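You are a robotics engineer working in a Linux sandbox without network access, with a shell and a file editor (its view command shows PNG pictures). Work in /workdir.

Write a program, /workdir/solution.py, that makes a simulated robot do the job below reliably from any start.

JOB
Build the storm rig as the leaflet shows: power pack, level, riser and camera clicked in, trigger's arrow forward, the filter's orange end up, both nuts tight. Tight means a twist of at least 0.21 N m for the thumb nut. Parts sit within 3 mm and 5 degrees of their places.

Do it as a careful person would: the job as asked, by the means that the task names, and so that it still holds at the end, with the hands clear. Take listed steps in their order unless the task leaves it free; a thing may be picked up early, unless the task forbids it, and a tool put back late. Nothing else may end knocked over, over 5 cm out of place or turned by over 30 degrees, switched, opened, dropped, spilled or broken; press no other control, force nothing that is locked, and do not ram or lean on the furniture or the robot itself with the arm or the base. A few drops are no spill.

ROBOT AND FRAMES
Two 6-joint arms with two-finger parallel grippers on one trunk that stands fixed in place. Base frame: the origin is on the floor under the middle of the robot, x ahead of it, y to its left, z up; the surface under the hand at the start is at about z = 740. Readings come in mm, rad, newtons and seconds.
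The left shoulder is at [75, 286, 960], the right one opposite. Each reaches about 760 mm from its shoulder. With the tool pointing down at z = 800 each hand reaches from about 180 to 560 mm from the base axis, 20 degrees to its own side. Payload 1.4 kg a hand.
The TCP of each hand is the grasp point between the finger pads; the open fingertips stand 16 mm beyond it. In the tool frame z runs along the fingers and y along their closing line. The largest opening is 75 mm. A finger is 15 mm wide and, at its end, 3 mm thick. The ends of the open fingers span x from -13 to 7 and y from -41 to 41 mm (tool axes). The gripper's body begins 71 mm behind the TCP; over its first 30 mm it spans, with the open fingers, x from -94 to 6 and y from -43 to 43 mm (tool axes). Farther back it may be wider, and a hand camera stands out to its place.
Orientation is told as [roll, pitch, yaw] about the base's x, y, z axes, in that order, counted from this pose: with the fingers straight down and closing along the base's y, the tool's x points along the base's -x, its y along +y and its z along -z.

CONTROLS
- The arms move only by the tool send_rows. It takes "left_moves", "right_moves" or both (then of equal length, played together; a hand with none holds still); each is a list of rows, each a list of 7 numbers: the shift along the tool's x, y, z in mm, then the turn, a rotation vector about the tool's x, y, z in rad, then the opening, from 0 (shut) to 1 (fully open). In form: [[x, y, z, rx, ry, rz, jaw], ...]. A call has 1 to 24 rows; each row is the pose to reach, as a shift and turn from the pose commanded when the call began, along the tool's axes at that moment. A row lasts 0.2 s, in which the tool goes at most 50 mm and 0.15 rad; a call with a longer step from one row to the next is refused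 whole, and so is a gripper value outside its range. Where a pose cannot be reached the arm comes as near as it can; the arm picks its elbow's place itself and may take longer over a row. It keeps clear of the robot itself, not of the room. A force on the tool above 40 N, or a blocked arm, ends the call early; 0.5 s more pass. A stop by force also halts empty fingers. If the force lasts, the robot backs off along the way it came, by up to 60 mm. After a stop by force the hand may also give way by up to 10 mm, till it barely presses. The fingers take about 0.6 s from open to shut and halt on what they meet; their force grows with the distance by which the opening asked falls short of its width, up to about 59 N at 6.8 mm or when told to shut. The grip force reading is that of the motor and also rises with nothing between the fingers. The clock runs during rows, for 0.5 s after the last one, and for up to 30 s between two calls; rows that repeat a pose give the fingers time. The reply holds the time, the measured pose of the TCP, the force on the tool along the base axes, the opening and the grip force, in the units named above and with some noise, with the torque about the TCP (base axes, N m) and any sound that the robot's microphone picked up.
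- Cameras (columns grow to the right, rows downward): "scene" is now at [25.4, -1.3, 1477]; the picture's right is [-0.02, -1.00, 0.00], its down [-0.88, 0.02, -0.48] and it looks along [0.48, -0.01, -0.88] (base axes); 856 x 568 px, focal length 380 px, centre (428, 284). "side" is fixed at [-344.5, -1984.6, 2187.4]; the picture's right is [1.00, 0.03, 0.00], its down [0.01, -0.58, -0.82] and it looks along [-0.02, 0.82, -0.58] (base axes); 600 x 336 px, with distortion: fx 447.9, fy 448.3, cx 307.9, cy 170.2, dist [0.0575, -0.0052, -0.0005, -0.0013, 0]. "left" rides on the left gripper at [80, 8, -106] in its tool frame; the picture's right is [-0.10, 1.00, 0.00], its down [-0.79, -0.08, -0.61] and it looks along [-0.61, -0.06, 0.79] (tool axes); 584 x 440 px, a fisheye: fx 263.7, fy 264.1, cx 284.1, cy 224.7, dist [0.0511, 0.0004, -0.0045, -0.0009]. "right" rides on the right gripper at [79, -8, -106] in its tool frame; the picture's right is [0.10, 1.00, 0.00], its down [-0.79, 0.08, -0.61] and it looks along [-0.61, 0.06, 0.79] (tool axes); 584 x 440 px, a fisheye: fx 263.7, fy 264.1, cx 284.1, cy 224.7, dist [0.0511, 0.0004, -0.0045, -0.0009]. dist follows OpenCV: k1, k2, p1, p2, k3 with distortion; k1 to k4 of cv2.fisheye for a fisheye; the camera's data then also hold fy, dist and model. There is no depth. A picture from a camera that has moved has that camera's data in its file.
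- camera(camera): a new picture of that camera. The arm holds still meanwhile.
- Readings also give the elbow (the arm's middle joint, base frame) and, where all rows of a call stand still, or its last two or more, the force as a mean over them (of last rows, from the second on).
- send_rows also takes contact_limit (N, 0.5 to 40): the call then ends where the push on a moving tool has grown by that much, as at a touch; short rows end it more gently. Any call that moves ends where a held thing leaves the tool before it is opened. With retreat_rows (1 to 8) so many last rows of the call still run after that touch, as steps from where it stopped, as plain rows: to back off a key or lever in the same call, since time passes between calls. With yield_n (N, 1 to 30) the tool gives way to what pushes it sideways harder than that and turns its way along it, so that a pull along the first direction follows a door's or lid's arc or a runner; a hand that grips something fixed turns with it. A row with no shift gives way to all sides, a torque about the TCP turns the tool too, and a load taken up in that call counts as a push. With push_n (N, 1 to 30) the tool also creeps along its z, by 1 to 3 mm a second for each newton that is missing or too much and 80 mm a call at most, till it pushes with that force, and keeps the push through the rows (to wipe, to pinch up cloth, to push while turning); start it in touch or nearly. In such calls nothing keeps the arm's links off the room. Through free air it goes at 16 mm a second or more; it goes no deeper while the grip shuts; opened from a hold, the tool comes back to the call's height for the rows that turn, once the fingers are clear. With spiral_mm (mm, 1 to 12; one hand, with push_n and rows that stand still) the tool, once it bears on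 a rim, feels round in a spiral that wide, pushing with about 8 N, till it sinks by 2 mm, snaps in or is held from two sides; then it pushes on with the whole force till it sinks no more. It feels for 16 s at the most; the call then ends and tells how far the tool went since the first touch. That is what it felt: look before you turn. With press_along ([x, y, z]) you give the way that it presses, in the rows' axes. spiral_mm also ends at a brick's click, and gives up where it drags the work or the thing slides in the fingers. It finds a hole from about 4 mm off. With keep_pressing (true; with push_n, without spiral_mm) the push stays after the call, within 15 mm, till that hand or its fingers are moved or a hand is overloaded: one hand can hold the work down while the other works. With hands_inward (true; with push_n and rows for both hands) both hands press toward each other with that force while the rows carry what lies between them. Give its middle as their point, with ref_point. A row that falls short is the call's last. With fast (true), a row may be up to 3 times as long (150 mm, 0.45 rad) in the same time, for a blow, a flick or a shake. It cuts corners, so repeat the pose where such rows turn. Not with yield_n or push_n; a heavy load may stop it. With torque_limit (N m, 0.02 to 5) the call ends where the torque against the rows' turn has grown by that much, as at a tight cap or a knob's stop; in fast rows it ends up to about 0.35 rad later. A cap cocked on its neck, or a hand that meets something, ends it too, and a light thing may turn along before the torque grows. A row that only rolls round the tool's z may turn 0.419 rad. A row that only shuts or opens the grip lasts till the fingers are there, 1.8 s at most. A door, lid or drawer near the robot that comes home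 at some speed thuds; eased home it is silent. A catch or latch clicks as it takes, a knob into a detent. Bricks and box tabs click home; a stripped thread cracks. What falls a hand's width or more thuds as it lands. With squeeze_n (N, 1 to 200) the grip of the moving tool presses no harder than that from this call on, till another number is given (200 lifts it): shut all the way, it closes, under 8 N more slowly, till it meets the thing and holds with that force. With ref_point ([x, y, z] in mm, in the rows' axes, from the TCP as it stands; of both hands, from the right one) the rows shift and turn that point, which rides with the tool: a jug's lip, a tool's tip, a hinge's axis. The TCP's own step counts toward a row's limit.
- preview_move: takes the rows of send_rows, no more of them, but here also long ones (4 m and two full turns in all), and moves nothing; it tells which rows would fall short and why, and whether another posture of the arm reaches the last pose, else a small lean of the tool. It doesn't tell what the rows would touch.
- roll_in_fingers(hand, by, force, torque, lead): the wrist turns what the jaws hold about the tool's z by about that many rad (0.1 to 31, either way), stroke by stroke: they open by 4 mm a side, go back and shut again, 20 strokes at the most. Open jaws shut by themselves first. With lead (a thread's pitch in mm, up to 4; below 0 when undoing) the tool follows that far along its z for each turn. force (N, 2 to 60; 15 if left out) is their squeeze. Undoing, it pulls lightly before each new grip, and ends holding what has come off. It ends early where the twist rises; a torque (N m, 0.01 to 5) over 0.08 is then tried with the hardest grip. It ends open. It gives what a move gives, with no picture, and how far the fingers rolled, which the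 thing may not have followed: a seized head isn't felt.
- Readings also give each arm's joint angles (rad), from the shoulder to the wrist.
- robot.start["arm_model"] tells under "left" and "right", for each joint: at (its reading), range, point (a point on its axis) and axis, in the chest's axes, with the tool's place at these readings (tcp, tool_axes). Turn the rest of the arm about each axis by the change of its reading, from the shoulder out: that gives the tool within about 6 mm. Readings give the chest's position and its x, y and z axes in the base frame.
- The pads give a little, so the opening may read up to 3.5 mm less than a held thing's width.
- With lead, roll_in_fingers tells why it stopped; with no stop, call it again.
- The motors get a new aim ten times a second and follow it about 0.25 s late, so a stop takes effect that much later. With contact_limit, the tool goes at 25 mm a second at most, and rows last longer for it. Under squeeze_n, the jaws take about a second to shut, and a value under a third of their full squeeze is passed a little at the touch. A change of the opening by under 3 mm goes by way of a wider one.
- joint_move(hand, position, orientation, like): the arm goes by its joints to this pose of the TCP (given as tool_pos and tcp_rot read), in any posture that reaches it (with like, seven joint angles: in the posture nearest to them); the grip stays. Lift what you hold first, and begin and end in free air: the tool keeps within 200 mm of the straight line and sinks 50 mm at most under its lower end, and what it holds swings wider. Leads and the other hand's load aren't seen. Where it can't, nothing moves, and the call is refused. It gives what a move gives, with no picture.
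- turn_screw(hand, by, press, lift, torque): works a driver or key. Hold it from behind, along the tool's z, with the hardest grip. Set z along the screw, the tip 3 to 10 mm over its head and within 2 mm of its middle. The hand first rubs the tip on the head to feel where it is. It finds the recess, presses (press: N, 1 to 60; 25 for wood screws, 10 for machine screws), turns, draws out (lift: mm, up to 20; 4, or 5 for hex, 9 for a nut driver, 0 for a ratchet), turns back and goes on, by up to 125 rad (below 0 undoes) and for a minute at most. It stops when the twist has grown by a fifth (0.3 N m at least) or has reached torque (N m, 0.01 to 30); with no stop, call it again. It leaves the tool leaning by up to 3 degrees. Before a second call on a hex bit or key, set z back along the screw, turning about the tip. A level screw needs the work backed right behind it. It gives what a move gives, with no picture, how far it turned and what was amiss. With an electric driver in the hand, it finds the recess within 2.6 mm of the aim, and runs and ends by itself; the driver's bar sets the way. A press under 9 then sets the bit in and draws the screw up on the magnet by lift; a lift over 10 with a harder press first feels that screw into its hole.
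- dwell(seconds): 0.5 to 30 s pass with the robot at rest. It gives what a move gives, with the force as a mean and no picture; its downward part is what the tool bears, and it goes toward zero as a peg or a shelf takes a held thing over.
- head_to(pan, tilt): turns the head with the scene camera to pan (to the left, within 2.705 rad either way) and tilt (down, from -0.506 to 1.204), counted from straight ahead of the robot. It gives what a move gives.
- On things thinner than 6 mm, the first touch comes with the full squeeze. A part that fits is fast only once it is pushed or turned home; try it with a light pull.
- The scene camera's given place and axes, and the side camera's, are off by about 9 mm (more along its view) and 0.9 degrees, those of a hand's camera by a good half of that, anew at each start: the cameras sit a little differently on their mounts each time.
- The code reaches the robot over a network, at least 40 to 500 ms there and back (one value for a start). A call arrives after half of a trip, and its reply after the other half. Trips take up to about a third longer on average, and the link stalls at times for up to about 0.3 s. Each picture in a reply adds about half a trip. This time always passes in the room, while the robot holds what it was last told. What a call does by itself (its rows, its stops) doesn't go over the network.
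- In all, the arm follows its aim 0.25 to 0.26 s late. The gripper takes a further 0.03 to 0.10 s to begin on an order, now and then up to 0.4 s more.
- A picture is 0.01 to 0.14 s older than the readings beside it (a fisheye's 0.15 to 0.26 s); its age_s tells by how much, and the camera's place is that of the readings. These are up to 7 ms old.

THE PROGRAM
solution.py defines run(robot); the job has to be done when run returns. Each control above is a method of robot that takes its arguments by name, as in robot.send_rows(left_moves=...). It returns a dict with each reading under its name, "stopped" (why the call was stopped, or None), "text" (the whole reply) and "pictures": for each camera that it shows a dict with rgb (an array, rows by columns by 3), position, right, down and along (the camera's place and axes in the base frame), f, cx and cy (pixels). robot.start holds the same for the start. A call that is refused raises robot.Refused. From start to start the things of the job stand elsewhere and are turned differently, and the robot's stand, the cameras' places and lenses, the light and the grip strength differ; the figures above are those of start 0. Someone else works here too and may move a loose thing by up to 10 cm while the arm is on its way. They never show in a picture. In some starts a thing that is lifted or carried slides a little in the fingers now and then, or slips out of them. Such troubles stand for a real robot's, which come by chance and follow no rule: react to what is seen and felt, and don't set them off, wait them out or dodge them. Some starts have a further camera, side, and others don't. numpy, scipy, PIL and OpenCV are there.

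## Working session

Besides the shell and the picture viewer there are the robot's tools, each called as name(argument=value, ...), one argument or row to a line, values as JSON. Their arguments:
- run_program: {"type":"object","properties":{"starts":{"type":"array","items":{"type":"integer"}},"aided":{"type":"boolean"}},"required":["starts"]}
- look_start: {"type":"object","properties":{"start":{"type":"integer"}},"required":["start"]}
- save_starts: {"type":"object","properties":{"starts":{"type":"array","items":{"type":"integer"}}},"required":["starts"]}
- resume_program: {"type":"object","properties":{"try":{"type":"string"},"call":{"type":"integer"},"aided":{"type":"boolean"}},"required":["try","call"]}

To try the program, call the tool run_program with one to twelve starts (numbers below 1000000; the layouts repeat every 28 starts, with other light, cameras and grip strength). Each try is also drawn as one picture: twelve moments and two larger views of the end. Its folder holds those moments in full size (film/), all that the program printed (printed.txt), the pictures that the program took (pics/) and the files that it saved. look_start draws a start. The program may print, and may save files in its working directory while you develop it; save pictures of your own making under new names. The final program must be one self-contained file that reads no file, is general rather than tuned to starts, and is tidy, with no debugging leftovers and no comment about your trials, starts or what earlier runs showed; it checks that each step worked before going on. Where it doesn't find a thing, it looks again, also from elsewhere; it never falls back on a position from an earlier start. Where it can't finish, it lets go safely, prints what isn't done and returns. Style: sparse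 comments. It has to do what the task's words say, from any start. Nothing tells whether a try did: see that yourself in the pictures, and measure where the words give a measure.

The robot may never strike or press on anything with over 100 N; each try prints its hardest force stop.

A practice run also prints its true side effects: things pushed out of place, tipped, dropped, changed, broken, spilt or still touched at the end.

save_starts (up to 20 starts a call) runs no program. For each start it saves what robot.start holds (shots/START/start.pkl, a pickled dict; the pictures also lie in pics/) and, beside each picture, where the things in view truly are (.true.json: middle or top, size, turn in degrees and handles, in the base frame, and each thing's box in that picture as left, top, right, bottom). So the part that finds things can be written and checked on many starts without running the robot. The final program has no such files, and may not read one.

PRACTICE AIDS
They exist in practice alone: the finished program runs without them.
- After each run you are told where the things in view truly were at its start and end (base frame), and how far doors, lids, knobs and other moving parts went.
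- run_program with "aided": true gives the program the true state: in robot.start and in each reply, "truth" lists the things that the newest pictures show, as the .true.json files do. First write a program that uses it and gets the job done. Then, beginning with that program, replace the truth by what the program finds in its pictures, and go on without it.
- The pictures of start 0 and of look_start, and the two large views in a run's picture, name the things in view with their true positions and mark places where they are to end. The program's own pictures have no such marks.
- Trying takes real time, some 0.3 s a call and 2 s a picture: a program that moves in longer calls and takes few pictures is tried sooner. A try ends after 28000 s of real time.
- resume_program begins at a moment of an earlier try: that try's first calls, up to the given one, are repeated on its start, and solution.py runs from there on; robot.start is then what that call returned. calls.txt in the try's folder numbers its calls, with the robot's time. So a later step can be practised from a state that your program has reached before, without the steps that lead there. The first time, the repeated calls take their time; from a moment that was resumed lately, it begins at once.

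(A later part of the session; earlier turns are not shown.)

```bash
cd /workdir && cat src/k_job.py
```

```text
# ---------------------------------------------------------------- the job

# A picture or a plan that leaves nothing to go by counts as a setback too.
TROUBLE = Setback, ValueError, IndexError


class Builder(Skills):
    def __init__(self, robot):
        super().__init__(robot)
        self.fitted, self.done, self.attempt, self.placed = {}, 0, None, None
        self.stuck, self.tries, self.vain_searches = set(), Counter(), Counter()

    def busy(self):
        return next((arm for arm in self.arms if arm.held), None)

    # -- looking round

    def tour(self):
        """Gauges both arms against the plate and has a close look at every thing."""
        self.survey()
        if not self.plate.known:
            raise Setback('the plate does not show')
        for arm in self.arms:
            for jaw in (FULL_OPENING, 30):
                arm.jaw = jaw
                self.visit([arm], self.middle(self.plate), (260, 340))
            for thing in self.loose():
                if not thing.examined and thing.kind is not LEAFLET and (thing.T[1, 3] < -40) == (arm.side > 0):
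                    arm.jaw = self.rng.uniform(15, FULL_OPENING)
                    self.visit([arm], self.middle(thing))
        self.search()

    def search(self):
        """Looks with the head, and with the hands for what that does not show: first where it cannot see."""
        view = self.survey()
        xs, ys = np.arange(max(self.table[0, 0], 170) + 20, 720, 40), np.arange(*self.table[:, 1], 40)
        points = grid(xs, ys, [TABLE + 10])
        need = sum((8 * (norm(points - t.T[:3, 3]) < 90) for t in self.things if not t.known), np.ones(len(points)))
        for _ in range(14):
            if view:
                uv, free = view.pixel(points), np.float32(self.unexplained(view))
                need *= np.where(view.shows(uv) & (view.sample(uv, free) > 0.5), 0.15, 1)
            need *= flat_distances(self.layout(), points) > 0
            if all(t.known or t.fallen for t in self.things):
                return
            near = norm(points[:, None] - points) < 110
            best = (near @ need).argmax()
            need[near[best]] *= 0.5
            view = self.visit(self.arms, points[best], (240, 380))
            if view:
                self.find_missing(view, [0.6])

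    def retrieve(self, part):
        """Looks for a part that has fallen: where the head's picture hints at it, under the hand, then all over."""
        head, fall = self.picture(), np.r_[self.middle(part)[:2], TABLE + 10]
        spots = self.odd_spots(head, part, 5)
        hints = [apply(T, part.shape.middle) for merit, T, _ in self.lying_poses(head, part, spots)[:1] if merit > 0.45]
        rest = grid(np.arange(self.table[0, 0] + 40, 680, 150), np.arange(*self.table[:, 1], 150), [TABLE + 10])
        rest = rest[np.argsort(norm(rest - fall))[:12]]
        visited = []
        for point in [*hints, fall, fall, *spots, *rest]:
            eyes = [eye for earlier, eye in visited if norm(point - earlier) < 70]
            if len(eyes) > (point is fall):
                continue
            view = self.visit(self.arms, point, (190, 300), eyes)
            if view:
                visited.append((point, view.camera.T[:3, 3]))
                guesses = self.lying_poses(view, part, self.odd_spots(view, part, 4))
                self.note('guesses', point, [(round(m, 2), apply(T, part.shape.middle).round().tolist(), round(np.degrees(lean_of(T)))) for m, T, _ in guesses[:3]])
                if guesses and guesses[0][0] > 0.33 and self.inspect(part, view, guesses):
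                    return
        self.vain_searches[part] += 1

    def inspect(self, part, view, guesses):
        """Makes out from several sides how a fallen part lies."""
        part.reset(None, guesses[0][1], 3 * ADRIFT)
        point, near = self.middle(part), 110 + 1.3 * part.shape.reach
        foot = point - part.shape.reach / 3 * EZ * (part.kind is not POST)
        sights, eyes, guesses = [], [], guesses[:3]
        try:
            for again in (False, True, True):
                if again:
                    part.known = True
                    view = self.visit(self.arms, point, (near, near + 70), eyes)
                    guesses += self.lying_poses(view, part, [foot])[:3] if view else []
                if view:
                    sights.append((self.match(view, part), inv(view.camera.T)))
                    eyes.append(view.camera.T[:3, 3])
        finally:
            part.known = False
        if self.decide(part, sights, guesses):
            return True
        part.not_at.append(point[:2])
        return False

    # -- making room

    def pick_ways(self, part, layout):
        def chastened(found):
            return {key: cost + 1.5 * sum(part.setbacks[k] for k in key) for key, cost in found.items()}
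        found = chastened(ways(pick_costs, self.arms, part.kind, part.T, layout))
        if part.kind in FILTERS and abs(part.T[2, 1]) > 0.99:
            found |= chastened(flush_ways(self.arms, part.kind, part.T, layout))
        if part.parent is None and (part.fallen or min(found.values(), default=np.inf) > 5):
            found |= chastened(odd_ways(self.arms, part.kind, part.T, layout, self.rng))
        return found

    def easy_ways(self, kind):
        return {(arm, grip): 0 for arm in self.arms for grip in usable_grips(kind) if grip.cost < 0.2}

    def take_up(self, part, way):
        self.attempt = part, way
        self.pick(part, way)

    def shift_aside(self, part, later):
        """Sets a part where it stands clear of a later layout. False if there is no way to."""
        layout = without(self.layout(part), part)
        way, spot = stopover(part.kind, self.pick_ways(part, layout), self.easy_ways(part.kind), layout, later,
                             self.table, self.rng)
        self.note('aside', part.kind.name, way and way.cost)
        if way:
            self.take_up(part, way)
            self.put_down(way.arm, spot)
        return way is not None

    def movable(self):
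        return [t for t in self.loose() if t.kind.grips and t is not self.plate and not t.fallen]

    def rig_for(self, part, plate=None):
        return rig_before(steps_of(part.kind)[-1], self.plate.T if plate is None else plate)

    def clear_the_rig(self):
        """Shifts the parts that would be hard to take once the rig has grown beside them."""
        for part in self.movable():
            rig, case = self.rig_for(part), (self.arms, part.kind, part.T)
            if (self.tries[part, self.plate] < 2 and np.isinf(pick_cost(*case, rig, True))
                    and pick_cost(*case, rig) > pick_cost(*case, {}) + 0.3):
                self.tries[part, self.plate] += self.shift_aside(part, rig)

    def get_at(self, part):
        """Draws a part nearer, or shifts a neighbour that bars the way to it. False if neither helps."""
        kind, layout = part.kind, without(self.layout(part), part)
        if part.parent is None and (part.fallen or kind.top and kind.top[2] < 20) and self.tries[part] < 5:
            way, shift = drag_plan(self.arms, part, layout, self.table, self.rng)
            if way:
                self.note('drag', kind.name, shift, way.cost)
                self.attempt = part, way
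                self.tries[part] += 1
                self.drag(part, way, shift)
                return True
        now = min(self.pick_ways(part, layout).values(), default=np.inf)
        for other in sorted(self.movable(), key=lambda t: -t.shape.reach):
            if other is not part and norm(other.T[:3, 3] - part.T[:3, 3]) < 350 and self.tries[part, other] < 2:
                found = self.pick_ways(part, without(layout, other))
                if min(found.values(), default=np.inf) < now - 0.7:
                    self.tries[part, other] += 1
                    if self.shift_aside(other, {**self.rig_for(other), **lane(min(found, key=found.get)[0], part.T)}):
                        return True
        return False

    def place_plate(self):
        plate = self.plate
        if self.busy():
            self.put_back(self.busy())
        goal, blockers = plate_plan(self.arms, plate, self.layout(), self.table, set(self.movable()) - self.stuck)
        self.note('plate', plate.T[:2, 3], np.degrees(yaw_of(plate.T)), goal[:2, 3], np.degrees(yaw_of(goal)), [t.kind.name for t in blockers])
        swept = {Ghost(PLATE.shape, i): (T, 10) for i, T in enumerate(slide(plate.T, goal, 6))}
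        for part in blockers:
            if not (part.known and self.shift_aside(part, {**swept, **self.rig_for(part, goal)})):
                self.stuck |= {part} if part.known else set()
                raise Setback(f'the {part.kind.name} cannot be shifted')
        if max(gap(plate.T, goal) * np.array([1, 100])) > 5:
            way = plate_way(self.arms, plate, slide(plate.T, goal, 9), self.layout())
            if way is None:
                raise Setback('the plate cannot be slid into reach')
            self.slide_plate(way, goal)
            if max(gap(plate.T, goal) * np.array([1, 200])) > 20:
                raise Setback('the plate did not follow the hand')
        self.placed = plate.T

    # -- the steps

    def seat_of(self, step):
        kind, under, at = STEPS[step]
        return Seat(self.plate if under is None else self.fitted[under], pose(at), kind.entry, kind.drop)

    def candidates(self, step):
        """The parts that may serve for a step; one that sits badly on the rig comes first."""
        parts = [t for t in self.present() if t.kind is STEPS[step][0] and t not in self.fitted.values()]
        return [t for t in parts if t.rides_on(self.plate)] or parts

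    def seat_ways(self, step, part):
        base, at, _, _ = self.seat_of(step)
        return ways(seat_costs, self.arms, part.kind, base.T @ at, without(self.layout(base), part), True)

    def passing(self, part, first, second):
        """A meeting of the hands that leads on: to a `second` way, to one that can right the part, or to any."""
        kind, layout = part.kind, without(self.layout(), part)
        grips = usable_grips(kind) + any_grips(kind)
        takers = {(arm, grip): grip.cost + cost for grip, cost in zip(grips, cost_to_go(kind, grips))
                  for arm in self.arms if cost < STAGE + PASSING}
        plan = meeting(kind, first, {**takers, **second}, layout, self.table, self.rng)
        if plan is None:
            goals = sorted(second, key=second.get)[:8]
            helpers = {(self.other(arm), grip): PASSING + grip.cost for grip in grips[-150:] for arm, goal in goals
                       if hand_gap(grip, goal) > HANDS_APART + 3}
            plan = meeting(kind, first, helpers, layout, self.table, self.rng)
        return plan

    def onward(self, part, first, second, limit=np.inf):
        """The best way on from the `first` ways to the `second`: by a spot on the table, or from hand to hand."""
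        kind, layout, best = part.kind, without(self.layout(part), part), (limit, None, None)
        least = min(first.values(), default=np.inf) + min(second.values(), default=np.inf)
        for rest, cost, links in sorted(zip(kind.rests, *righting(kind)), key=lambda item: item[1]):
            if least + 2 + cost < best[0]:
                takers = {(arm, grip): cost + grip.cost for arm in self.arms for grip in links} if cost else second
                way, spot = stopover(kind, first, takers, layout, {}, self.table, self.rng, rest)
                best = min(best, (way.cost + 2, way, spot) if way else best, key=lambda option: option[0])
        if least + PASSING + 4 < best[0]:
            plan = self.passing(part, first, second)
            best = min(best, (plan.cost + PASSING, plan.give, plan) if plan else best, key=lambda option: option[0])
        return best

    def choose(self, step):
        """The part to take for a step, how, and what to do with it if it has to be gripped anew."""
        options = []
        for part in self.candidates(step):
            first, second = self.pick_ways(part, without(self.layout(part), part)), self.seat_ways(step, part)
            way = best_way(first, second)
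            if way:
                options.append((way.cost, way, None, part))
            if way is None or way.cost > 4 and part.kind not in RACKED:
                options.append((*self.onward(part, first, second, way.cost if way else np.inf), part))
        return min((option for option in options if option[1]), key=lambda option: option[0], default=[None] * 4)[1:]

    def take_for(self, step):
        name = STEPS[step][0].name
        if not self.candidates(step):
            raise Setback(f'no {name} is in sight')
        way, then, part = self.choose(step)
        if way:
            self.note('step', step, name, way.arm.name, np.degrees(lean_of(part.T @ way.grip.T @ TOOL_DOWN)).round(), round(way.cost, 1), then is not None)
            self.take_up(part, way)
            self.hand_on(way.arm, then)
        elif not any(self.get_at(part) for part in self.candidates(step)):
            for part in self.candidates(step):
                if part.fallen:
                    part.question()
            raise Setback(f'there is no way to bring a {name} to its place')

    def hand_on(self, arm, then):
        if isinstance(then, Meeting):
            self.note('pass', arm.held.kind.name, then.take.arm.name, then.T[:3, 3], round(then.cost, 1), then.take.grip.fine)
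            self.pass_on(then)
        elif then is not None:
            self.note('down', round(np.degrees(lean_of(then))))
            self.put_down(arm, then)

    def regrip(self, arm, step):
        """Sets the held part down to take it anew, or passes it to the other hand."""
        then = self.onward(arm.held, {(arm, self.actual_grip(arm)): 0}, self.seat_ways(step, arm.held))[2]
        if then is None:
            raise Setback(f'the {arm.held.kind.name} cannot be gripped anew')
        self.hand_on(arm, then)

    def serves(self, costs, arm, base, at):
        """Whether the hand's grip will do to put its part at a place on `base`."""
        found = costs(arm, self.actual_grip(arm), arm.held.kind, base.T @ at, self.layout(base), 0)
        return arm.grip.fine and np.isfinite(found.min())

    def fetch(self, step):
        """Gets the step's part into a hand, with a grip that serves at its seat."""
        kind, (base, at, _, _) = STEPS[step][0], self.seat_of(step)
        if not self.busy():
            self.clear_the_rig()
        for _ in range(9):
            arm = self.busy()
            if arm is None:
                self.take_for(step)
            elif arm.held.kind is not kind or arm.failures > 1:
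                self.put_back(arm)
            elif self.serves(seat_costs, arm, base, at):
                return arm
            else:
                self.regrip(arm, step)
        raise Setback(f'the {kind.name} cannot be gripped as its place asks')

    def put_back(self, arm):
        """Returns the held part to its stand, to a free spot on the table, or to where it lay."""
        part, kind, grip = arm.held, arm.held.kind, self.actual_grip(arm)
        if kind in RACKED:
            stand, local = part.rack
            if self.serves(pick_costs, arm, stand, local):
                return self.insert(arm, Seat(stand, local, (kind.lift - 8) * EZ, 0.0))
            return self.put_down(arm, part.haunts[0])
        spot = stopover(kind, {(arm, grip): 0}, self.easy_ways(kind), self.layout(part), self.rig_for(part),
                        self.table, self.rng)[1]
        self.put_down(arm, part.haunts[0] if spot is None else spot)

    def hover(self, part, step):
        """Brings an empty hand over a part that lies in its seat."""
        seat, found = self.seat_of(step), self.seat_ways(step, part)
        if not found:
            raise Setback(f'no hand can get at the {part.kind.name}')
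        arm, grip = min(found, key=found.get)
        T = seat.base.T @ seat.at
        twin = self.best_twin(seat_costs, arm, grip, part.kind, T, without(self.layout(seat.base), part))
        self.go(arm, backed(raised(T, max(0, short_of(seat, part))) @ twin @ grip.T, NUT_BACK_OFF + 15))
        self.catch = None
        return arm

    def adopt(self, part, step):
        """Takes a part that has fallen into its seat as put there."""
        arm, seat = self.hover(part, step), self.seat_of(step)
        doubtful = short_of(seat, part) > 2
        self.set_seated(part, seat)
        self.finish(arm, part, seat, doubtful)

    def relatch(self):
        """Presses the camera's stack home again, since one of its catches has been heard to open."""
        step = max(step for step in self.fitted if STEPS[step][0] in (CAMERA, TRIGGER))
        self.press_home(self.hover(self.fitted[step], step), self.fitted[step], True)
        if self.sprung:
            raise Setback('the camera and its riser do not click in again')

    def do_step(self, step):
        if step <= steps_of(RISER)[0] and max(gap(self.plate.T, self.placed) * np.array([1, 200])) > 18:
            self.place_plate()
        if self.sprung and steps_of(CAMERA)[0] < step <= steps_of(ROOF)[0] and not self.busy():
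            self.relatch()
        seat = self.seat_of(step)
        if not (step in self.fitted and self.fitted[step].known):
            self.fitted.pop(step, None)
            part = next((t for t in self.candidates(step) if t.fallen and t.parent is None and lies_in(seat, t)), None)
            if part and not self.busy() and self.seat_ways(step, part):
                self.adopt(part, step)
            else:
                arm = self.fetch(step)
                part = arm.held
                self.insert(arm, seat)
            self.fitted[step] = part
        if STEPS[step][0] is NUT:
            self.screw(self.fitted[step], seat)

    # -- setbacks

    def withdraw(self, arm):
        if not arm.held and arm.opening > arm.jaw + 1.5:
            self.set_jaw(arm, min(arm.opening + 10, FULL_OPENING))
        if clearance(arm, arm.q[None], arm.opening, self.obstacles(arm))[0][0] < 12:
            self.back_off(arm, 30)
        self.park(arm)

    def recover(self, thorough):
        """Takes the hands away and looks at everything. `thorough`: what is missing may have been knocked over."""
        if self.busy():
            self.busy().failures += 1
            self.survey()
            return
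        if self.attempt:
            part, way = self.attempt
            part.setbacks.update([way.arm, way.grip])
            if part.known and part not in self.fitted.values() and (part.fallen or part.setbacks.total() == 6):
                part.question()
        self.attempt = None
        for arm in self.arms:
            self.withdraw(arm)
        self.search()
        for part in self.things:
            if not part.known and part.kind.rests and (part.fallen or thorough) and self.vain_searches[part] < 3:
                self.retrieve(part)

    def persist(self, action, *arguments, tries=9):
        for attempt in range(tries):
            try:
                if attempt:
                    self.recover(attempt > 1)
                action(*arguments)
                self.attempt = None
                return
            except TROUBLE as setback:
                self.note('trace', '' if isinstance(setback, Setback) else traceback.format_exc()[-700:])
                print(f'Setback: {setback}.')
        raise Setback('too many setbacks')

    def build(self):
        self.swing_clear()
        self.persist(self.tour)
        self.persist(self.place_plate)
        for step in range(len(STEPS)):
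            self.persist(self.do_step, step)
            self.done += 1

    def leave(self):
        """Lets go of what a hand still holds and takes both hands clear."""
        for arm in self.arms:
            for action in (self.put_back, self.put_back, self.release, self.withdraw, self.withdraw):
                try:
                    if arm.held or action == self.withdraw:
                        action(arm)
                except TROUBLE as setback:
                    print(f'Setback: {setback}.')

    def release(self, arm):
        lowest = apply(arm.held.T, arm.held.shape.skin)[:, 2].min()
        try:
            self.straight(arm, raised(arm.T, TABLE - lowest - 3), 5, contact_limit=5)
        finally:
            self.let_go(arm, 8)


def run(robot):
    builder = Builder(robot)
    try:
        builder.build()
    except TROUBLE as setback:
        print(f'Stopped: {setback}.')
    builder.leave()
    left = [kind.name for kind, _, _ in STEPS[builder.done:]]
    print('Not done: ' + ', '.join(left) + '.' if left else 'The storm rig is built.')
```

```bash
cd /workdir && cat src/c_parts.py
```

```text
# ---------------------------------------------------------------- the kit

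# Colours of level faces against the table's, and how bright upright faces are against level ones.
BLACK, SHINY_BLACK, HOLE = (0.26, 0.26, 0.26, 0.62), (0.3, 0.26, 0.18, 0.6), (0.13, 0.12, 0.12, 1)
GREY, SCREEN, SLATE = (0.5, 0.51, 0.53, 0.62), (0.5, 0.52, 0.52, 0.62), (0.55, 0.64, 0.7, 0.7)
SILVER, BRASSY, STEEL = (0.88, 0.87, 0.85, 0.77), (1.0, 0.9, 0.6, 0.7), (0.72, 0.71, 0.71, 1)
WHITE, PAPER, CLEAR = (1.1, 1.09, 1.05, 0.85), (1.25, 1.22, 1.18, 1), (0.85, 0.82, 0.78, 1)
YELLOW, ORANGE, AMBER = (1.13, 0.91, 0.3, 0.65), (1.25, 0.66, 0.34, 0.56), (0.66, 0.3, 0.14, 1)
RED, DARK_RED, LIME = (1.0, 0.36, 0.33, 0.6), (0.29, 0.05, 0.04, 1), (1.1, 1.22, 0.48, 0.7)
GREEN, BLUE, MIRROR = (0.46, 0.82, 0.55, 0.6), (0.35, 0.54, 0.79, 0.61), (0.88, 0.88, 0.88, 0.93)
ALONG_Y, ALONG_X = (0, PI), (PI / 2, -PI / 2)
ENDS, SIDES, FLAT = [(0, 0), (0, 180)], [(0, 90), (180, 90), (90, 90), (-90, 90)], [(90, 90)]
TILTS = np.radians([-25, -12, 0, 10, 20, 30, 38, 44, 50, 60, 70, 80])


@dataclass(eq=False)
class Grip:
    """The tool's pose in a part's frame. Only a fine grip serves to put the part into its seat.

    The fingers close on the part turned by `skew`, which it loses as it settles between the pads.
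    """
    T: np.ndarray
    width: float
    fine: bool
    cost: float
    skew: tuple = (0, 0, 0)

    def closing(self):
        return replace(self, T=self.T @ pose(8 * EZ) @ twist((0, 0, 0, *self.skew)) @ pose(-8 * EZ), skew=(0, 0, 0))


def grip(point, closings, width, cost=0.0, tilts=TILTS):
    """Ways to take a part with the fingertips at `point`. A cost of 3 or more means: for shifting it only."""
    closing, tilt = grid(closings, tilts).T
    T = pose(point) @ spin(2, closing) @ spin(0, PI) @ spin(2, PI) @ spin(1, -tilt) @ pose((0, 0, -8))
    return [Grip(t, width, cost < 3, cost + a * a * (1 if a > 0 else 3)) for t, a in zip(T, tilt)]


def shows_foot(grip):
    x, _, z = inv(grip.T)[:3, 3] - (80, 0, -106)
    return x < 0.04 * z


class Kind:
    """A sort of thing. Its grips are given but for its symmetry.

    turns: how many turns about z leave it the same (0: round); entry: where it begins to enter its seat;
    lift: how high it comes free; drop: how far over its seat the fingers have to leave it;
    top: where fingertips can press it home; clicks: whether it has to click in;
    falls: how it can lie after a fall, in degrees as for Shape.lying.
    """

    def __init__(self, name, solids, turns=1, grips=(), entry=0.0, lift=10.0, drop=0.0, mass=0.05, top=None,
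                 clicks=False, falls=()):
        self.name, self.shape, self.mass, self.top, self.clicks = name, Shape(solids), mass, top, clicks
        self.rests = [self.shape.lying(*np.radians(fall)) for fall in falls]
        self.grips = [replace(g, cost=g.cost + 2 * (not shows_foot(g))) for g in grips]
        self.lift, self.drop = lift, drop
        self.entry = entry * EZ if np.isscalar(entry) else np.array(entry, float)
        self.round, self.period = not turns, 2 * PI / (turns or 24)
        self.twins = spin(2, np.arange(turns or 24) * self.period)


def plate_solids():
    solids = [box(YELLOW, 250, 170, (4, 9)), rod(SHINY_BLACK, 26, (88, -64), (9, 16), bore=18.7)]
    for s in (-1, 1):
        solids += frame(SHINY_BLACK, (97 * s, -20), (17, 17), (23.6, 23.6), (9, 41))
        solids.append(rod(BRASSY, 8, (92 * s, 52), (9, 34.5), fillet=1.3))
    return (solids + frame(SHINY_BLACK, (0, 58), (73, 41), (77.4, 44.8), (9, 21.8))
            + frame(SHINY_BLACK, (0, -8), (37.4, 47.4), (44.8, 54.8), (9, 22.7)))


def camera_solids():
    return [box(BLACK, 123, (10, 51.5), (8.8, 62.4), 2), box(SILVER, 123, (10, 51.5), (62.4, 78), 1.5),
            rod(BLACK, 58.8, (0, 42), (-50, 8), 1), rod(SILVER, 58.8, (0, 42), (8, 10), 1),
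            box(BLACK, 70, (-52, -50), (8, 78)), box(BLACK, (-61.1, -37.9), (-5.7, 14), (11.7, 62.8), 5),
            rod(BLACK, 20, (39.9, 31.8), (78, 83.5)), rod(BLACK, 18, (-32, 33.7), (78, 83.5)),
            rod(RED, 8.8, (-51, 21.7), (78, 81)), box(SILVER, 38, (11, 50.5), (78, 90), top=(30, (18.8, 51.5))),
            box(SILVER, (6, 12), (22.8, 46.6), (90, 96.8)), box(SILVER, (-12, -6), (22.8, 46.6), (90, 96.8)),
            box(SCREEN, (-42.3, 35.2), (50.5, 51.8), (13.9, 58.3)), box(BLACK, 21.8, (48.5, 52), (70.1, 85.7)),
            box(BLACK, 36.5, (-9.7, 44), (0, 8))]


def holder_solids():
    solids = [box(GREY, 84, (3.6, 11.5), (77, 83)), box(PAPER, 24.2, (5, 10.2), (82, 83.1)),
              box(GREY, 82, (-11.4, 3.2), (0, 3.3))]
    for s in (-1, 1):
        solids.append(box(GREY, (38.4 * s, 42 * s), (-11.4, 11.5), (0, 82)))
        solids += [box(GREY, (x * s, 42 * s), y, (0, 82))
                   for x, y in ((31.1, (8.8, 11.5)), (32.1, (3.6, 6.2)), (32.1, (-5.6, 0.4)), (32.1, (-11.4, -8.6)))]
    return solids


ARROW = [[(-0.05, -15, z), (0.05, -15, z), (6.1, -4.9, z), (-6.1, -4.9, z)] for z in (29, 30.1)]
POST_SOLIDS = [box(STEEL, 16, 16, (0, 186)), rod(SILVER, 8, (0, 0), (186, 204), fillet=1)]

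PLATE = Kind('ground plate', plate_solids(), 1,
             grip((0, -8, 20), ALONG_X, 44.8, 3) + grip((0, -8, 20), ALONG_Y, 54.8, 3), lift=0, mass=1.1)
LEVEL = Kind('bubble level', [rod(MIRROR, 25, (0, 0), (7, 18.8), fillet=1), rod(MIRROR, 17.5, (0, 0), (0, 7)),
                              rod(LIME, 21, (0, 0), (18, 18.9))], 0,
             grip((0, 0, 19), [0], 25), entry=7, top=(0, 0, 19), clicks=True, falls=[*ENDS, (0, 62), (0, 90)])
PACK = Kind('power pack', [box(BLACK, 70.6, 38.4, (1.5, 40), 2), box(BLACK, 71, 39, (0, 1.5)),
                           box(GREEN, 66.6, (-14.3, -8.2), (39, 40.1))], 1,
            grip((0, 0, 30), ALONG_Y, 38.4) + [g for s in (-1, 1) for g in grip((22 * s, 0, 32), ALONG_Y, 38.4, 3)]
            + grip((0, 0, 32), ALONG_X, 70.6, 4),
            entry=13, mass=0.2, top=(0, 0, 40), clicks=True, falls=ENDS + SIDES)
WEIGHT = Kind('round weight', [rod(GREY, 50, (0, 0), (0, 16), fillet=1, bore=10.5),
                               rod(HOLE, 10.5, (0, 0), (0, 15))], 0,
              grip((0, 0, 11.5), [0], 50) + grip((-4, 0, 14), [0], 50, 3, TILTS[4:9]), entry=25.5, drop=1.5,
              mass=0.25, top=(0, 0, 16), falls=[(0, 0), (0, 90)])
RISER = Kind('camera riser', [box(BLUE, 36.3, 46.3, (0, 39.7)), box(BLUE, 48.1, 66, (39.7, 45)),
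                              *frame(BLUE, (0, 0), (38.1, 56.3), (48.1, 66), (45, 52)),
                              box(RED, (23, 28), 28, (40.4, 48.5), 0.8)], 1,
             grip((0, 0, 46), ALONG_Y, 66) + [g for s in (-1, 1) for g in grip((14 * s, 0, 47), ALONG_Y, 66, 3)
                                              + grip((0, 26 * s, 47), [-s * PI / 2], 48.1, 3)],
             entry=13.7, top=(0, 0, 45), clicks=True, falls=[*ENDS, (0, 76), (180, 81), (90, 76), (-90, 76)])
CAMERA = Kind('silver camera', camera_solids(), 1,
              grip((32, 30.7, 66), ALONG_Y, 41.5) + grip((40, 30.7, 64), ALONG_Y, 41.5, 0.5)
              + grip((0, -20, 44), ALONG_X, 58.8, 3) + grip((-28, 30.7, 73), ALONG_Y, 41.5, 3.5), entry=7,
              mass=0.5, top=(0, 30, 96.8), clicks=True,
              falls=[(0, 0), *SIDES, (-90, 166), (-23, 90), (-150, 90)])
TRIGGER = Kind('lightning trigger', [box(ORANGE, 34, (-19.7, 22.5), (6, 30), 2.5), prism(BLACK, *ARROW),
                                     rod(BLACK, 13, (0, 18), (-22.4, -19), 1), box(BLACK, 18, (-7.5, 10.5), (0, 2)),
                                     box(BLACK, 10, (-5, 8), (2, 6))], 1,
               grip((0, 1.4, 20), ALONG_X, 34) + grip((0, 0, 21), ALONG_Y, 45, 3), entry=(0, 22, 0),
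               top=(0, -3, 30), falls=[*ENDS, *SIDES, (0, 37), (180, 37)])
HOLDER = Kind('filter holder', holder_solids(), 1,
              grip((0, 7.5, 82), ALONG_Y, 8) + [g for s in (-1, 1) for g in grip((38 * s, 0, 66), ALONG_Y, 23, 3)
                                                + grip((36.6 * s, 0, 62), ALONG_X, 11, 3.5)], entry=75,
              top=(0, 7.5, 83), falls=ENDS + SIDES)
DARK_FILTER = Kind('square dark filter', [box(BLACK, 75, 2, (0, 75))], 2,
                   [g for x in (0, -20, 20) for g in grip((x, 0, 71), [0], 2, abs(x) / 20)], entry=79.7, lift=24,
                   drop=22, falls=FLAT)
TALL_FILTER = Kind('tall graduated filter',
                   [box(colour, 75, 2, z) for colour, z in
                    zip(np.linspace(CLEAR, AMBER, 6), itertools.pairwise((0, 42, 47, 52, 57, 63, 100)))], 2,
                   [g for x in (0, -20, 20) for g in grip((x, 0, 94), [0], 2, abs(x) / 20)], entry=79.7, lift=24,
                   top=(0, 0, 100), falls=FLAT)
FILTERS = DARK_FILTER, TALL_FILTER
POST = Kind('roof post', POST_SOLIDS, 4,
            [g for z in (172, 140, 110) for g in grip((0, 0, z), [0], 16, (172 - z) / 200)]
            + grip((-4, 0, 140), [0], 16, 1.5, TILTS[8:]),
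            entry=32, lift=34, top=(0, 0, 204), falls=FLAT)
RACKED = *FILTERS, POST
ROOF = Kind('rain roof', [box(SLATE, 230, 160, (0, 3)), box(BLACK, 69, 13.6, (3, 24), 1.5)]
            + [rod(SILVER, 8.5, (97 * s, 0), (2.5, 3.1)) for s in (-1, 1)], 2,
            grip((0, 0, 15), [0], 13.6) + grip((0, 0, 16), [PI / 2], 69, 2), entry=18, falls=ENDS)
NUT = Kind('thumb nut', [rod(RED, 30, (0, 0), (4.5, 14), fillet=0.7, bore=8.4), rod(RED, 16, (0, 0), (0, 4.5)),
                         rod(DARK_RED, 8.4, (0, 0), (4.5, 13.7))], 0,
           grip((0, 0, 11), [0], 30, 0, [0]) + grip((0, 0, 11.5), [0], 30, 3), entry=15, drop=6,
           falls=[*ENDS, (0, 90)])
FILTER_STAND = Kind('filter stand', [box(WHITE, 111, 64, (0, 5))]
                    + [box(WHITE, 82.8, (17 * s, 24 * s), (5, 21)) for s in (-1, 1)], 2)
POST_STAND = Kind('post stand', [box(WHITE, 115, 37, (0, 5))]
                  + [box(WHITE, (22.6 * s, 47.4 * s), 24.8, (5, 30)) for s in (-1, 1)], 2)
LEAFLET = Kind('leaflet', [prism(PAPER, *[[(x, y + d, z) for x, d in ((-210, 0), (210, 0), (210, 3), (-210, 3))]
                                          for y, z in ((0, 0), (148, 257))])])
SHELF = Shape([box(GREY, (-200, 159), 860, (793, 856))], 50)

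# The leaflet's order: part, the step that it sits on (None: the plate), and its place there.
STEPS = [(LEVEL, None, (88, -64, 9)), (PACK, None, (0, 58, 9)),
         (WEIGHT, None, (-92, 52, 9)), (WEIGHT, None, (92, 52, 9)),
         (RISER, None, (0, -8, 9)), (CAMERA, 4, (0, -17.2, 45)), (TRIGGER, 5, (0, 34, 92)),
         (HOLDER, 5, (0, -58.2, 3)), (DARK_FILTER, 7, (0, 1.9, 3.3)), (TALL_FILTER, 7, (0, -7.1, 3.3)),
         (POST, None, (97, -20, 9)), (POST, None, (-97, -20, 9)), (ROOF, None, (0, -20, 195)),
         (NUT, 12, (97, 0, 3)), (NUT, 12, (-97, 0, 3))]
```

```bash
cd /workdir && cat src/i_hands.py && cat src/e_arm.py && cat tmp/roofs.py && cat mk.py && cat tmp/x_main.py
```

```text
# ---------------------------------------------------------------- moving

PARKED = np.array([-1.5, -0.1, 1.8, 1.3, 1.57, 0])
ROW_MM, ROW_RAD, ROWS = 44.0, 0.13, 24


def paced(start, poses, limits):
    """Picks rows from closely spaced poses, so that the hand starts and stops gently and keeps to the limits."""
    shift, turn = gap(np.vstack([start[None], poses[:-1]]), poses)
    steps = np.maximum(shift, turn * ROW_MM / ROW_RAD)
    gone = np.cumsum(steps)
    limits = np.minimum(limits, np.sqrt(36 + 18 * np.minimum(gone, gone[-1] - gone)))
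    rows, spent = [], 0.0
    for i, cost in enumerate(steps / limits):
        if spent + cost > 1 and i:
            rows.append(poses[i - 1])
            spent = 0.0
        spent += cost
    return np.array(rows + [poses[-1]])


class Hands(Eyes):
    def other(self, arm):
        return self.arms[arm is self.arms[0]]

    def layout(self, base=None):
        """The things that no hand holds, with their doubt against `base` or the plate, and where lost ones may be."""
        free = [t for t in self.present() if not any(t.rides_on(arm) for arm in self.arms)]
        lurking = {Ghost(t.shape, (t, i)): (T, 3) for t in self.things if t.astray for i, T in enumerate(t.haunts[:2])}
        return {t: (t.T, min(t.doubt(base or self.plate), 20)) for t in free} | lurking

    def obstacles(self, arm, base=None):
        other = self.other(arm)
        load = {other.held: (other.held.T, 3)} if other.held else {}
        return self.layout(base) | body(other, other.q, other.opening) | load

    def command(self, name, **arguments):
        try:
            return self.take(getattr(self.robot, name)(**arguments))
        except self.robot.Refused as refusal:
            raise Setback(f'a move was refused: {refusal}')

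    def play(self, arm, rows, **options):
        """Sends rows: poses in the tool's axes."""
        arm.aim = arm.aim @ rows[-1]
        rows = [[*row.tolist(), float(arm.jaw / FULL_OPENING)] for row in untwist(np.asarray(rows))]
        reply = self.command('send_rows', **{arm.name + '_moves': rows}, **options)
        if arm.held and not arm.holds():
            part, arm.held, arm.jaw = arm.held, None, FULL_OPENING
            part.lose(fallen=True)
            part.not_at.clear()
            arm.bear(0)
            raise Setback(f'the {part.kind.name} slipped out of the fingers')
        return reply

    def follow(self, arm, q, limits=ROW_MM, **options):
        """Runs along closely spaced joint readings. Gives the reply of a call that was stopped, else None."""
        poses = paced(arm.told(arm.q), arm.told(q), limits)
        poses = np.vstack([poses, poses[[-1, -1]]])
        for part in np.array_split(poses, -(-len(poses) // (ROWS - 2))):
            rows = inv(arm.told(arm.q)) @ part
            first = untwist(rows[0])
            extra = int(max(norm(first[:3]) / (ROW_MM + 3), norm(first[3:]) / (ROW_RAD + 0.01)))
            reply = self.play(arm, [*line(np.eye(4), rows[0], extra + 1)[:-1], *rows], **options)
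            if reply['stopped']:
                return reply
            shift, turn = gap(arm.told(arm.q), part[-1])
            if shift > 25 or turn > 0.15:
                raise Setback(f'the {arm.name} arm fell short of its way')
        return None

    def straight(self, arm, T, speed=ROW_MM, **options):
        shift, turn = gap(arm.T, T)
        q = arm.kin.joints(line(arm.T, T, int(max(shift, 300 * turn)) + 1))
        if joint_room(q[-1]) < -0.01:
            raise Setback(f'the {arm.name} arm cannot reach there')
        return self.follow(arm, q, speed, **options)

    def reach(self, arm, T, within=0.6, speed=ROW_MM, **options):
        """Goes straight to T and takes up what the soft joints leave, unless something bears the hand."""
        for _ in range(3):
            shift, turn = gap(arm.T, T)
            if max(shift, 120 * turn) < within:
                break
            if self.straight(arm, T, speed, **options) and gap(arm.T, T)[0] > 3:
                raise Setback(f'the {arm.name} hand met something on its way')
            if arm.borne:
                break

    def travel(self, arm, q):
        """Goes to joint readings: an empty hand high over anything that may have been moved, a load low."""
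        if joint_room(q) < -0.03:
            raise NoWay(f'the {arm.name} arm cannot reach there')
        things = self.layout()
        load = apply(inv(arm.T) @ arm.held.T, arm.held.shape.skin) if arm.held else ()
        for floor in [TABLE + 6] if arm.held else [TABLE + 95, TABLE]:
            found = route(arm, q, max(arm.opening, arm.jaw), self.obstacles(arm), load, floor,
                          lambda X: fall_risk(X, things, self.table), self.rng)
            if found:
                if self.follow(arm, found[0], np.clip(1.1 * found[1], 10, ROW_MM)):
                    raise Setback(f'the {arm.name} arm was stopped on its way')
                return
        raise NoWay(f'there is no free way for the {arm.name} arm')

    def park(self, arm):
        if np.abs(arm.q - PARKED).max() > 0.1:
            self.travel(arm, PARKED)

    def go(self, arm, T):
        if not self.other(arm).held:
            self.park(self.other(arm))
        self.travel(arm, arm.kin.joints(T))

    def set_jaw(self, arm, opening, **options):
        arm.jaw = opening
        return self.play(arm, [np.eye(4)], **options)

    def swing_clear(self):
        """Lifts both hands over anything that may stand on the table and swings them aside."""
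        for arm in self.arms:
            high = np.clip(arm.q - (0, 0.22, 0, 0, 0, 0), *(LIMITS + (0.05, -0.05)).T)
            q = np.vstack([joint_line(arm, arm.q, high, 4.0)[1:], joint_line(arm, high, PARKED, 4.0)[1:]])
            if self.follow(arm, q):
                raise Setback(f'the {arm.name} arm met something on its way')

    def viewpoints(self, arm, point, near, far, layout, count=160):
        """Joint readings at which the hand's camera has a free view of a point."""
        heading = np.arctan2(point[1] + 300 * arm.side, point[0] - 60)
        yaw, tilt, across, up, distance = self.rng.uniform([-1.1, -0.15, -0.4, 0.15, near],
                                                           [1.1, 0.75, 0.4, 0.5, far], (count, 5)).T
        cameras = spin(2, heading + yaw) @ spin(1, -tilt) @ TOOL_DOWN @ arm.camera.local
        rays = (cameras[:, :3, :3] @ unit(np.c_[across, -up, np.ones(count)])[..., None])[..., 0]
        cameras[:, :3, 3] = point - distance[:, None] * rays
        q = arm.kin.joints(cameras @ inv(arm.camera.local))
        sight = point + np.linspace(0.12, 0.8, 30)[:, None] * (cameras[:, None, :3, 3] - point)
        screens = {t: (T, 0) for t, (T, _) in layout.items() if t in self.present() and t is not self.other(arm).held}
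        hidden = (distances(screens | {Ghost(SHELF, 0): (np.eye(4), 12)}, sight, 0) < 5).any(1)
        things, table, own = clearance(arm, q, FULL_OPENING, layout)
        free = (joint_room(q) > 0.15) & (things > 22) & (table > 45) & (own > 10)
        return q[free & ~hidden] if (free & ~hidden).any() else q[free]

    def visit(self, arms, point, span=(200, 300), eyes=(), face=0 * EZ):
        """Looks at a point with a hand's camera, from the side `face`, away from `eyes`. None if no arm can."""
        def cost(option):
            arm, q = option
            side = unit(apply(arm.kin.frames(q)[3], arm.camera.local[:3, 3]) - point)
            return norm(q - arm.q) + 12 * max((side @ unit(eye - point) for eye in eyes), default=0) - 24 * side @ face
        most = 30 if eyes else 6
        options = [(arm, q) for arm in arms for q in self.viewpoints(arm, point, *span, self.layout())[:most]]
        for arm, q in sorted(options, key=cost)[:3]:
            try:
                self.park(self.other(arm))
                self.travel(arm, q)
            except NoWay:
                continue
            return self.look(arm)[0]
        return None


# ---------------------------------------------------------------- arm model

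LIMITS = np.array([[-2.583, 3.019], [-1.536, 2.059], [0.45, 3.054], [-1.536, 1.536], [0.15, 2.99], [-2.059, 2.059]])
UPPER_ARM, FOREARM, ELBOW_BEND, WRIST = 264.0, np.hypot(60, 245), np.arctan2(60, 245), 74.0
FLANGE = pose((44, 0, 166.4))
TOOL_DOWN = pose(R=np.diag([-1.0, 1, -1]))
FULL_OPENING = 75.0
# Sections of a finger: z, back x, front x, thickness.
FINGER = np.array([(16, -5.3, 4.5, 2.9), (2, -17.8, 4.7, 5.2), (-14, -28.2, 5.6, 7.8), (-34, -41.1, 5.0, 16.9),
                   (-52, -57.1, 5.4, 23.9), (-62, -95, 7, 25), (-76, -95, 7, 25)])


def link_frames(side, q):
    """Frames of the upper arm, forearm, wrist and tool for joint angles (..., 6)."""
    q = np.moveaxis(q, -1, 0)
    upper = pose((60, -300 * side, 960)) @ spin(2, side * q[0]) @ pose((20, 0, 0)) @ spin(1, q[1])
    fore = upper @ pose((0, 0, UPPER_ARM)) @ spin(1, q[2])
    wrist = fore @ pose((-60, 0, 245)) @ spin(1, q[3]) @ pose((0, 0, WRIST))
    tool = wrist @ spin(0, side * q[4]) @ spin(1, q[5]) @ spin(0, -side * PI / 2) @ FLANGE
    return upper, fore, wrist, tool


def joint_angles(side, T):
    hand = T @ inv(FLANGE) @ spin(0, side * PI / 2)
    x, y, z = np.moveaxis(hand[..., :3, 3] - (60, -300 * side, 960), -1, 0)
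    heading = np.arctan2(y, x)
    M = spin(2, -heading) @ hand
    pitch = np.arctan2(side * M[..., 0, 1], side * M[..., 2, 1]) % (2 * PI)
    r, z = np.hypot(x, y) - 20 - WRIST * np.sin(pitch), z - WRIST * np.cos(pitch)
    elbow = np.arccos(np.clip((r * r + z * z - UPPER_ARM ** 2 - FOREARM ** 2) / (2 * UPPER_ARM * FOREARM), -1, 1))
    shoulder = np.arctan2(r, z) - np.arctan2(FOREARM * np.sin(elbow), UPPER_ARM + FOREARM * np.cos(elbow))
    swing, roll = np.arccos(np.clip(M[..., 1, 1], -1, 1)), np.arctan2(side * M[..., 1, 0], -side * M[..., 1, 2])
    elbow = elbow + ELBOW_BEND
    return np.stack([side * heading, shoulder, elbow, pitch - shoulder - elbow, swing, roll], -1)


def joint_room(q):
    return np.minimum(q - LIMITS[:, 0], LIMITS[:, 1] - q).min(-1)


def levers(q):
    """How far the hand's weight acts from each joint, in units of 300 mm."""
    pitch = q[..., 1:4].sum(-1)
    wrist = (WRIST + 76 * np.sin(q[..., 4])) * np.sin(pitch)
    elbow = wrist + FOREARM * np.sin(q[..., 1] + q[..., 2] - ELBOW_BEND)
    roll = -76 * np.cos(q[..., 4]) * np.cos(pitch)
    return np.stack([0 * roll, elbow + UPPER_ARM * np.sin(q[..., 1]), elbow, wrist, roll, 0 * roll], -1) / 300


class Kinematics:
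    """The true pose of a tool for its joint readings."""
    OFFSET, SAG, BASE, TIP, SLACK, LOAD = (slice(k, k + 6) for k in range(0, 36, 6))
    MEAN = np.r_[np.zeros(6), 0, 0, 0.02, 0.03, 0.01, 0, np.zeros(6), 2.4, 0, -2.9, np.zeros(15)]
    SPREAD = np.r_[0.01, 0.01, 0.015, 0.035, 0.03, 0.04, 0, 0.01, 0.01, 0.015, 0.02, 0,
                   9, 4, 4, 0.008, 0.008, 0.003, 2, 1.5, 2, 0.005, 0.005, 0.005, np.full(6, 0.002), np.zeros(6)]

    def __init__(self, side, values):
        self.side, self.values = side, values
        root = pose((60, -300 * side, 960))
        self.base, self.tip = root @ twist(values[..., self.BASE]) @ inv(root), twist(values[..., self.TIP])

    def bend(self, q):
        v = self.values
        return v[..., self.OFFSET] + v[..., self.SLACK] + (v[..., self.SAG] + v[..., self.LOAD]) * levers(q)

    def frames(self, q):
        *links, tool = (self.base @ T for T in link_frames(self.side, q + self.bend(q)))
        return *links, tool @ self.tip

    def joints(self, T):
        true = joint_angles(self.side, inv(self.base) @ T @ inv(self.tip))
        return true - self.bend(true - self.bend(true - self.bend(true)))


def finger_shape(side, sections):
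    rings = [[(b, 0, z), (f, 0, z), (f, side * t, z), (b, side * 0.6 * t, z)][::side] for z, b, f, t in sections]
    return Shape([prism(BLACK, low, high) for high, low in zip(rings, rings[1:])])


FINGER_TIPS = {side: finger_shape(side, FINGER[:5]) for side in (-1, 1)}
FINGER_ROOTS = {side: finger_shape(side, np.array([(-49, -58, 8, 25), (-76, -95, 10, 28)])) for side in (-1, 1)}
GRIPPER_BODY = Shape([box(BLACK, (-95, 10), 92, (-125, -62))], 20)


def fingers(shapes, opening):
    return [(shape, pose((0, side * opening / 2, 0))) for side, shape in shapes.items()]


def finger_balls():
    balls = []
    for z in (14.5, 9, 2, -6, -15, -26, -39, -53, -68):
        back, front, thick = (np.interp(-z, -FINGER[:, 0], FINGER[:, k]) for k in (1, 2, 3))
        r, back = thick / 2, back - 3
        balls += [(x, r, z, r) for x in np.linspace(back + r, front + 1 - r, int((front - back) / (7 + r)) + 2)]
    return np.array(balls)


FINGER_BALLS = finger_balls()
# Balls (x, y, z, radius) that fill each link, in the link's frame.
HAND_BALLS = np.array([(x, y, -82, 16) for x in (-80, -55, -30, -7) for y in (-31, 0, 31)]
                      + [(-44, 0, z, 33) for z in (-105, -135, -166)]
                      + [(-82, 0, -108, 18), (5, 0, -120, 16), (30, 0, -120, 16), (55, 0, -120, 18), (88, 0, -118, 26)])
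WRIST_BALLS = np.array([(-72, 0, 0, 42), (-35, 0, -25, 35), (0, 0, -74, 45)])
FOREARM_BALLS = np.array([(0, 0, 0, 55), (-50, 0, 10, 58), (-50, 0, 55, 55), (-55, 0, 100, 50), (-60, 0, 145, 46),
                          (-60, 0, 190, 44)])
UPPER_BALLS = np.array([(0, 0, z, 45) for z in range(-90, 220, 50)])


def hand_balls(opening):
    finger = FINGER_BALLS + (0, opening / 2, 0, 0)
    return np.vstack([finger, finger * (1, -1, 1, 1), HAND_BALLS])


def segment_distance(X, a, b):
    """From points (n, m, 3) to the segments from a to b, each (3) or (n, 3)."""
    a, d = np.asarray(a, float)[..., None, :], (np.asarray(b, float) - a)[..., None, :]
    s = np.clip(((X - a) * d).sum(-1) / (d * d).sum(-1), 0, 1)
    return norm(X - a - s[..., None] * d)


import pickle,glob,sys,numpy as np
exec(open('dev.py').read().split('\n')[0]) if 0 else None
import importlib
for d in sorted(sum((glob.glob(f'runs/{p}_start*') for p in sys.argv[1:]),[])):
    try: log=pickle.load(open(d+'/calls.pkl','rb'))
    except Exception as e: continue
    out=[];step=None
    for l in log:
        if l[0]=='note':
            t=l[2]
            if t[0]=='mark': step=t[1]
            if step==12:
                if t[0]=='step': out.append(f'{t[3][0]}{t[4]:.0f}')
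                if t[0] in('aimed','lowered','spiral','seen','wiggle'): out.append(t[0][0:2]+'(%.1f %.1f %.0f)'%tuple(t[1]))
                if t[0]=='PRINT': out.append('!'+t[1][9:40])
    print(d[5:],' '.join(out)[:330])
"""python mk.py [devfile] -> solution.py = src + recorder + devfile; without devfile: the final file (notes stripped)"""
import sys,glob
s=''.join(open(f).read() for f in sorted(glob.glob('src/*.py'))).rstrip()+'\n'
if len(sys.argv)>1:
    s+=open('rec.py').read()+open(sys.argv[1]).read()
else:
    s=''.join(l for l in s.splitlines(True) if not (l.strip().startswith('self.note(') or l.rstrip().endswith('# dev')))
open('solution.py','w').write(s)
def main(R): _run(R)
```

```bash
cd /workdir && python tmp/roofs.py 036 037 2>&1 | cut -c1-200 | head -150; ls runs | tail -30
```

```text
036_start118 l20 ai(-0.4 0.5 21) lo(-0.3 0.1 -0) se(-0.9 -0.5 -1)
036_start119 l38 ai(0.2 -0.4 20) lo(3.0 0.9 2) se(4.3 1.1 2)
036_start120 l20 ai(-0.3 -0.8 21) lo(0.4 0.1 1) se(-0.6 0.5 -0)
036_start123 l20 ai(-0.1 -0.2 21) lo(0.0 -0.4 0) se(-0.1 0.0 -1)
036_start125 l20 ai(0.2 -0.4 21) lo(2.6 0.4 16) sp(-1.1 2.4 -1) se(-0.8 3.3 -1)
036_start126 l20 ai(0.3 -0.2 22) lo(1.0 0.9 0) se(-0.0 0.2 -0)
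036_start127 l30 ai(-0.6 -0.6 21) lo(1.8 -0.3 -0) se(1.8 0.9 -1)
036_start128 l20 ai(-0.5 0.1 20) lo(-1.2 0.1 0) se(-1.6 -0.1 -0)
036_start129 l30 ai(0.6 1.1 21) lo(-0.3 -0.8 -0) se(0.6 -1.0 -0)
036_start130 l0 l30 ai(-0.5 -0.2 22) lo(-1.3 -0.4 1) se(0.9 0.1 -1)
036_start132 l30 ai(0.8 -0.4 21) lo(4.5 0.1 13) se(6.2 0.7 11) ai(0.0 1.1 21) lo(-1.7 -1.7 -0) se(-1.7 -1.0 -2)
036_start133 l30 !the rain roof slipped out of th r38 ai(0.1 0.3 21) lo(0.2 -0.1 1) se(-0.2 0.2 -0)
037_start140 l20 ai(-1.7 -0.8 19) lo(-0.9 -0.3 10) se(-0.3 -0.6 0)
037_start141 l0 l20 ai(-0.5 -0.1 21) lo(-2.5 -0.8 18) sp(0.3 -0.3 9) se(0.2 -0.3 9) ai(0.1 -0.2 22) lo(4.1 0.9 16) sp(3.0 0.4 9) se(1.9 0.1 9)
037_start142 l38 ai(0.2 0.1 20) lo(-3.3 -1.5 11) se(1.2 1.0 -0)
037_start143 
037_start144 l20 ai(-0.3 0.6 22) lo(-0.2 0.4 -0) se(-1.4 0.4 -1)
037_start145 r20 ai(-0.7 0.2 21) lo(1.3 -0.7 0) se(1.0 -0.8 -0)
037_start149 l30 ai(0.1 0.4 21) lo(1.9 -0.3 1) se(2.0 0.3 -1)
037_start150 l44 ai(0.1 0.2 21) lo(5.8 1.0 15) sp(8.8 0.8 7) se(9.2 1.4 8) ai(-0.0 -0.6 22) lo(1.8 0.9 19) sp(1.1 1.5 16) se(1.1 1.5 16) ai(-0.6 -0.5 21) lo(-0.1 -1.2 2) se(1.7 0.5 -1)
037_start162 l38 ai(1.8 1.0 25) lo(2.5 0.0 19) sp(1.8 2.9 16) se(1.8 2.9 16) ai(3.1 0.8 23) lo(1.0 0.5 9) se(2.6 1.5 8) !the rain roof is not in its sea !the rain roof is not in its sea !the rain roof
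037_start163 l20 ai(-0.4 0.2 21) lo(-1.4 -0.4 0) se(-1.1 0.1 -1)
037_start164 l30 ai(-0.1 -0.3 21) lo(1.3 -0.8 0) se(1.6 -0.0 -2)
037_start166 l38 ai(-0.2 0.1 20) lo(5.6 0.9 16) sp(7.0 1.2 9) se(6.8 0.7 8) ai(0.8 -0.3 22) lo(4.0 0.9 18) sp(6.2 1.6 10) se(6.2 1.3 8) !the rain roof is not in its sea !the rain roof is not home. r31
035_start87
035_start88
035_start89
035_start93
035_start94
035_start96
036_start118
036_start119
036_start120
036_start123
036_start125
036_start126
036_start127
036_start128
036_start129
036_start130
036_start132
036_start133
037_start140
037_start141
037_start142
037_start143
037_start144
037_start145
037_start149
037_start150
037_start162
037_start163
037_start164
037_start166
```

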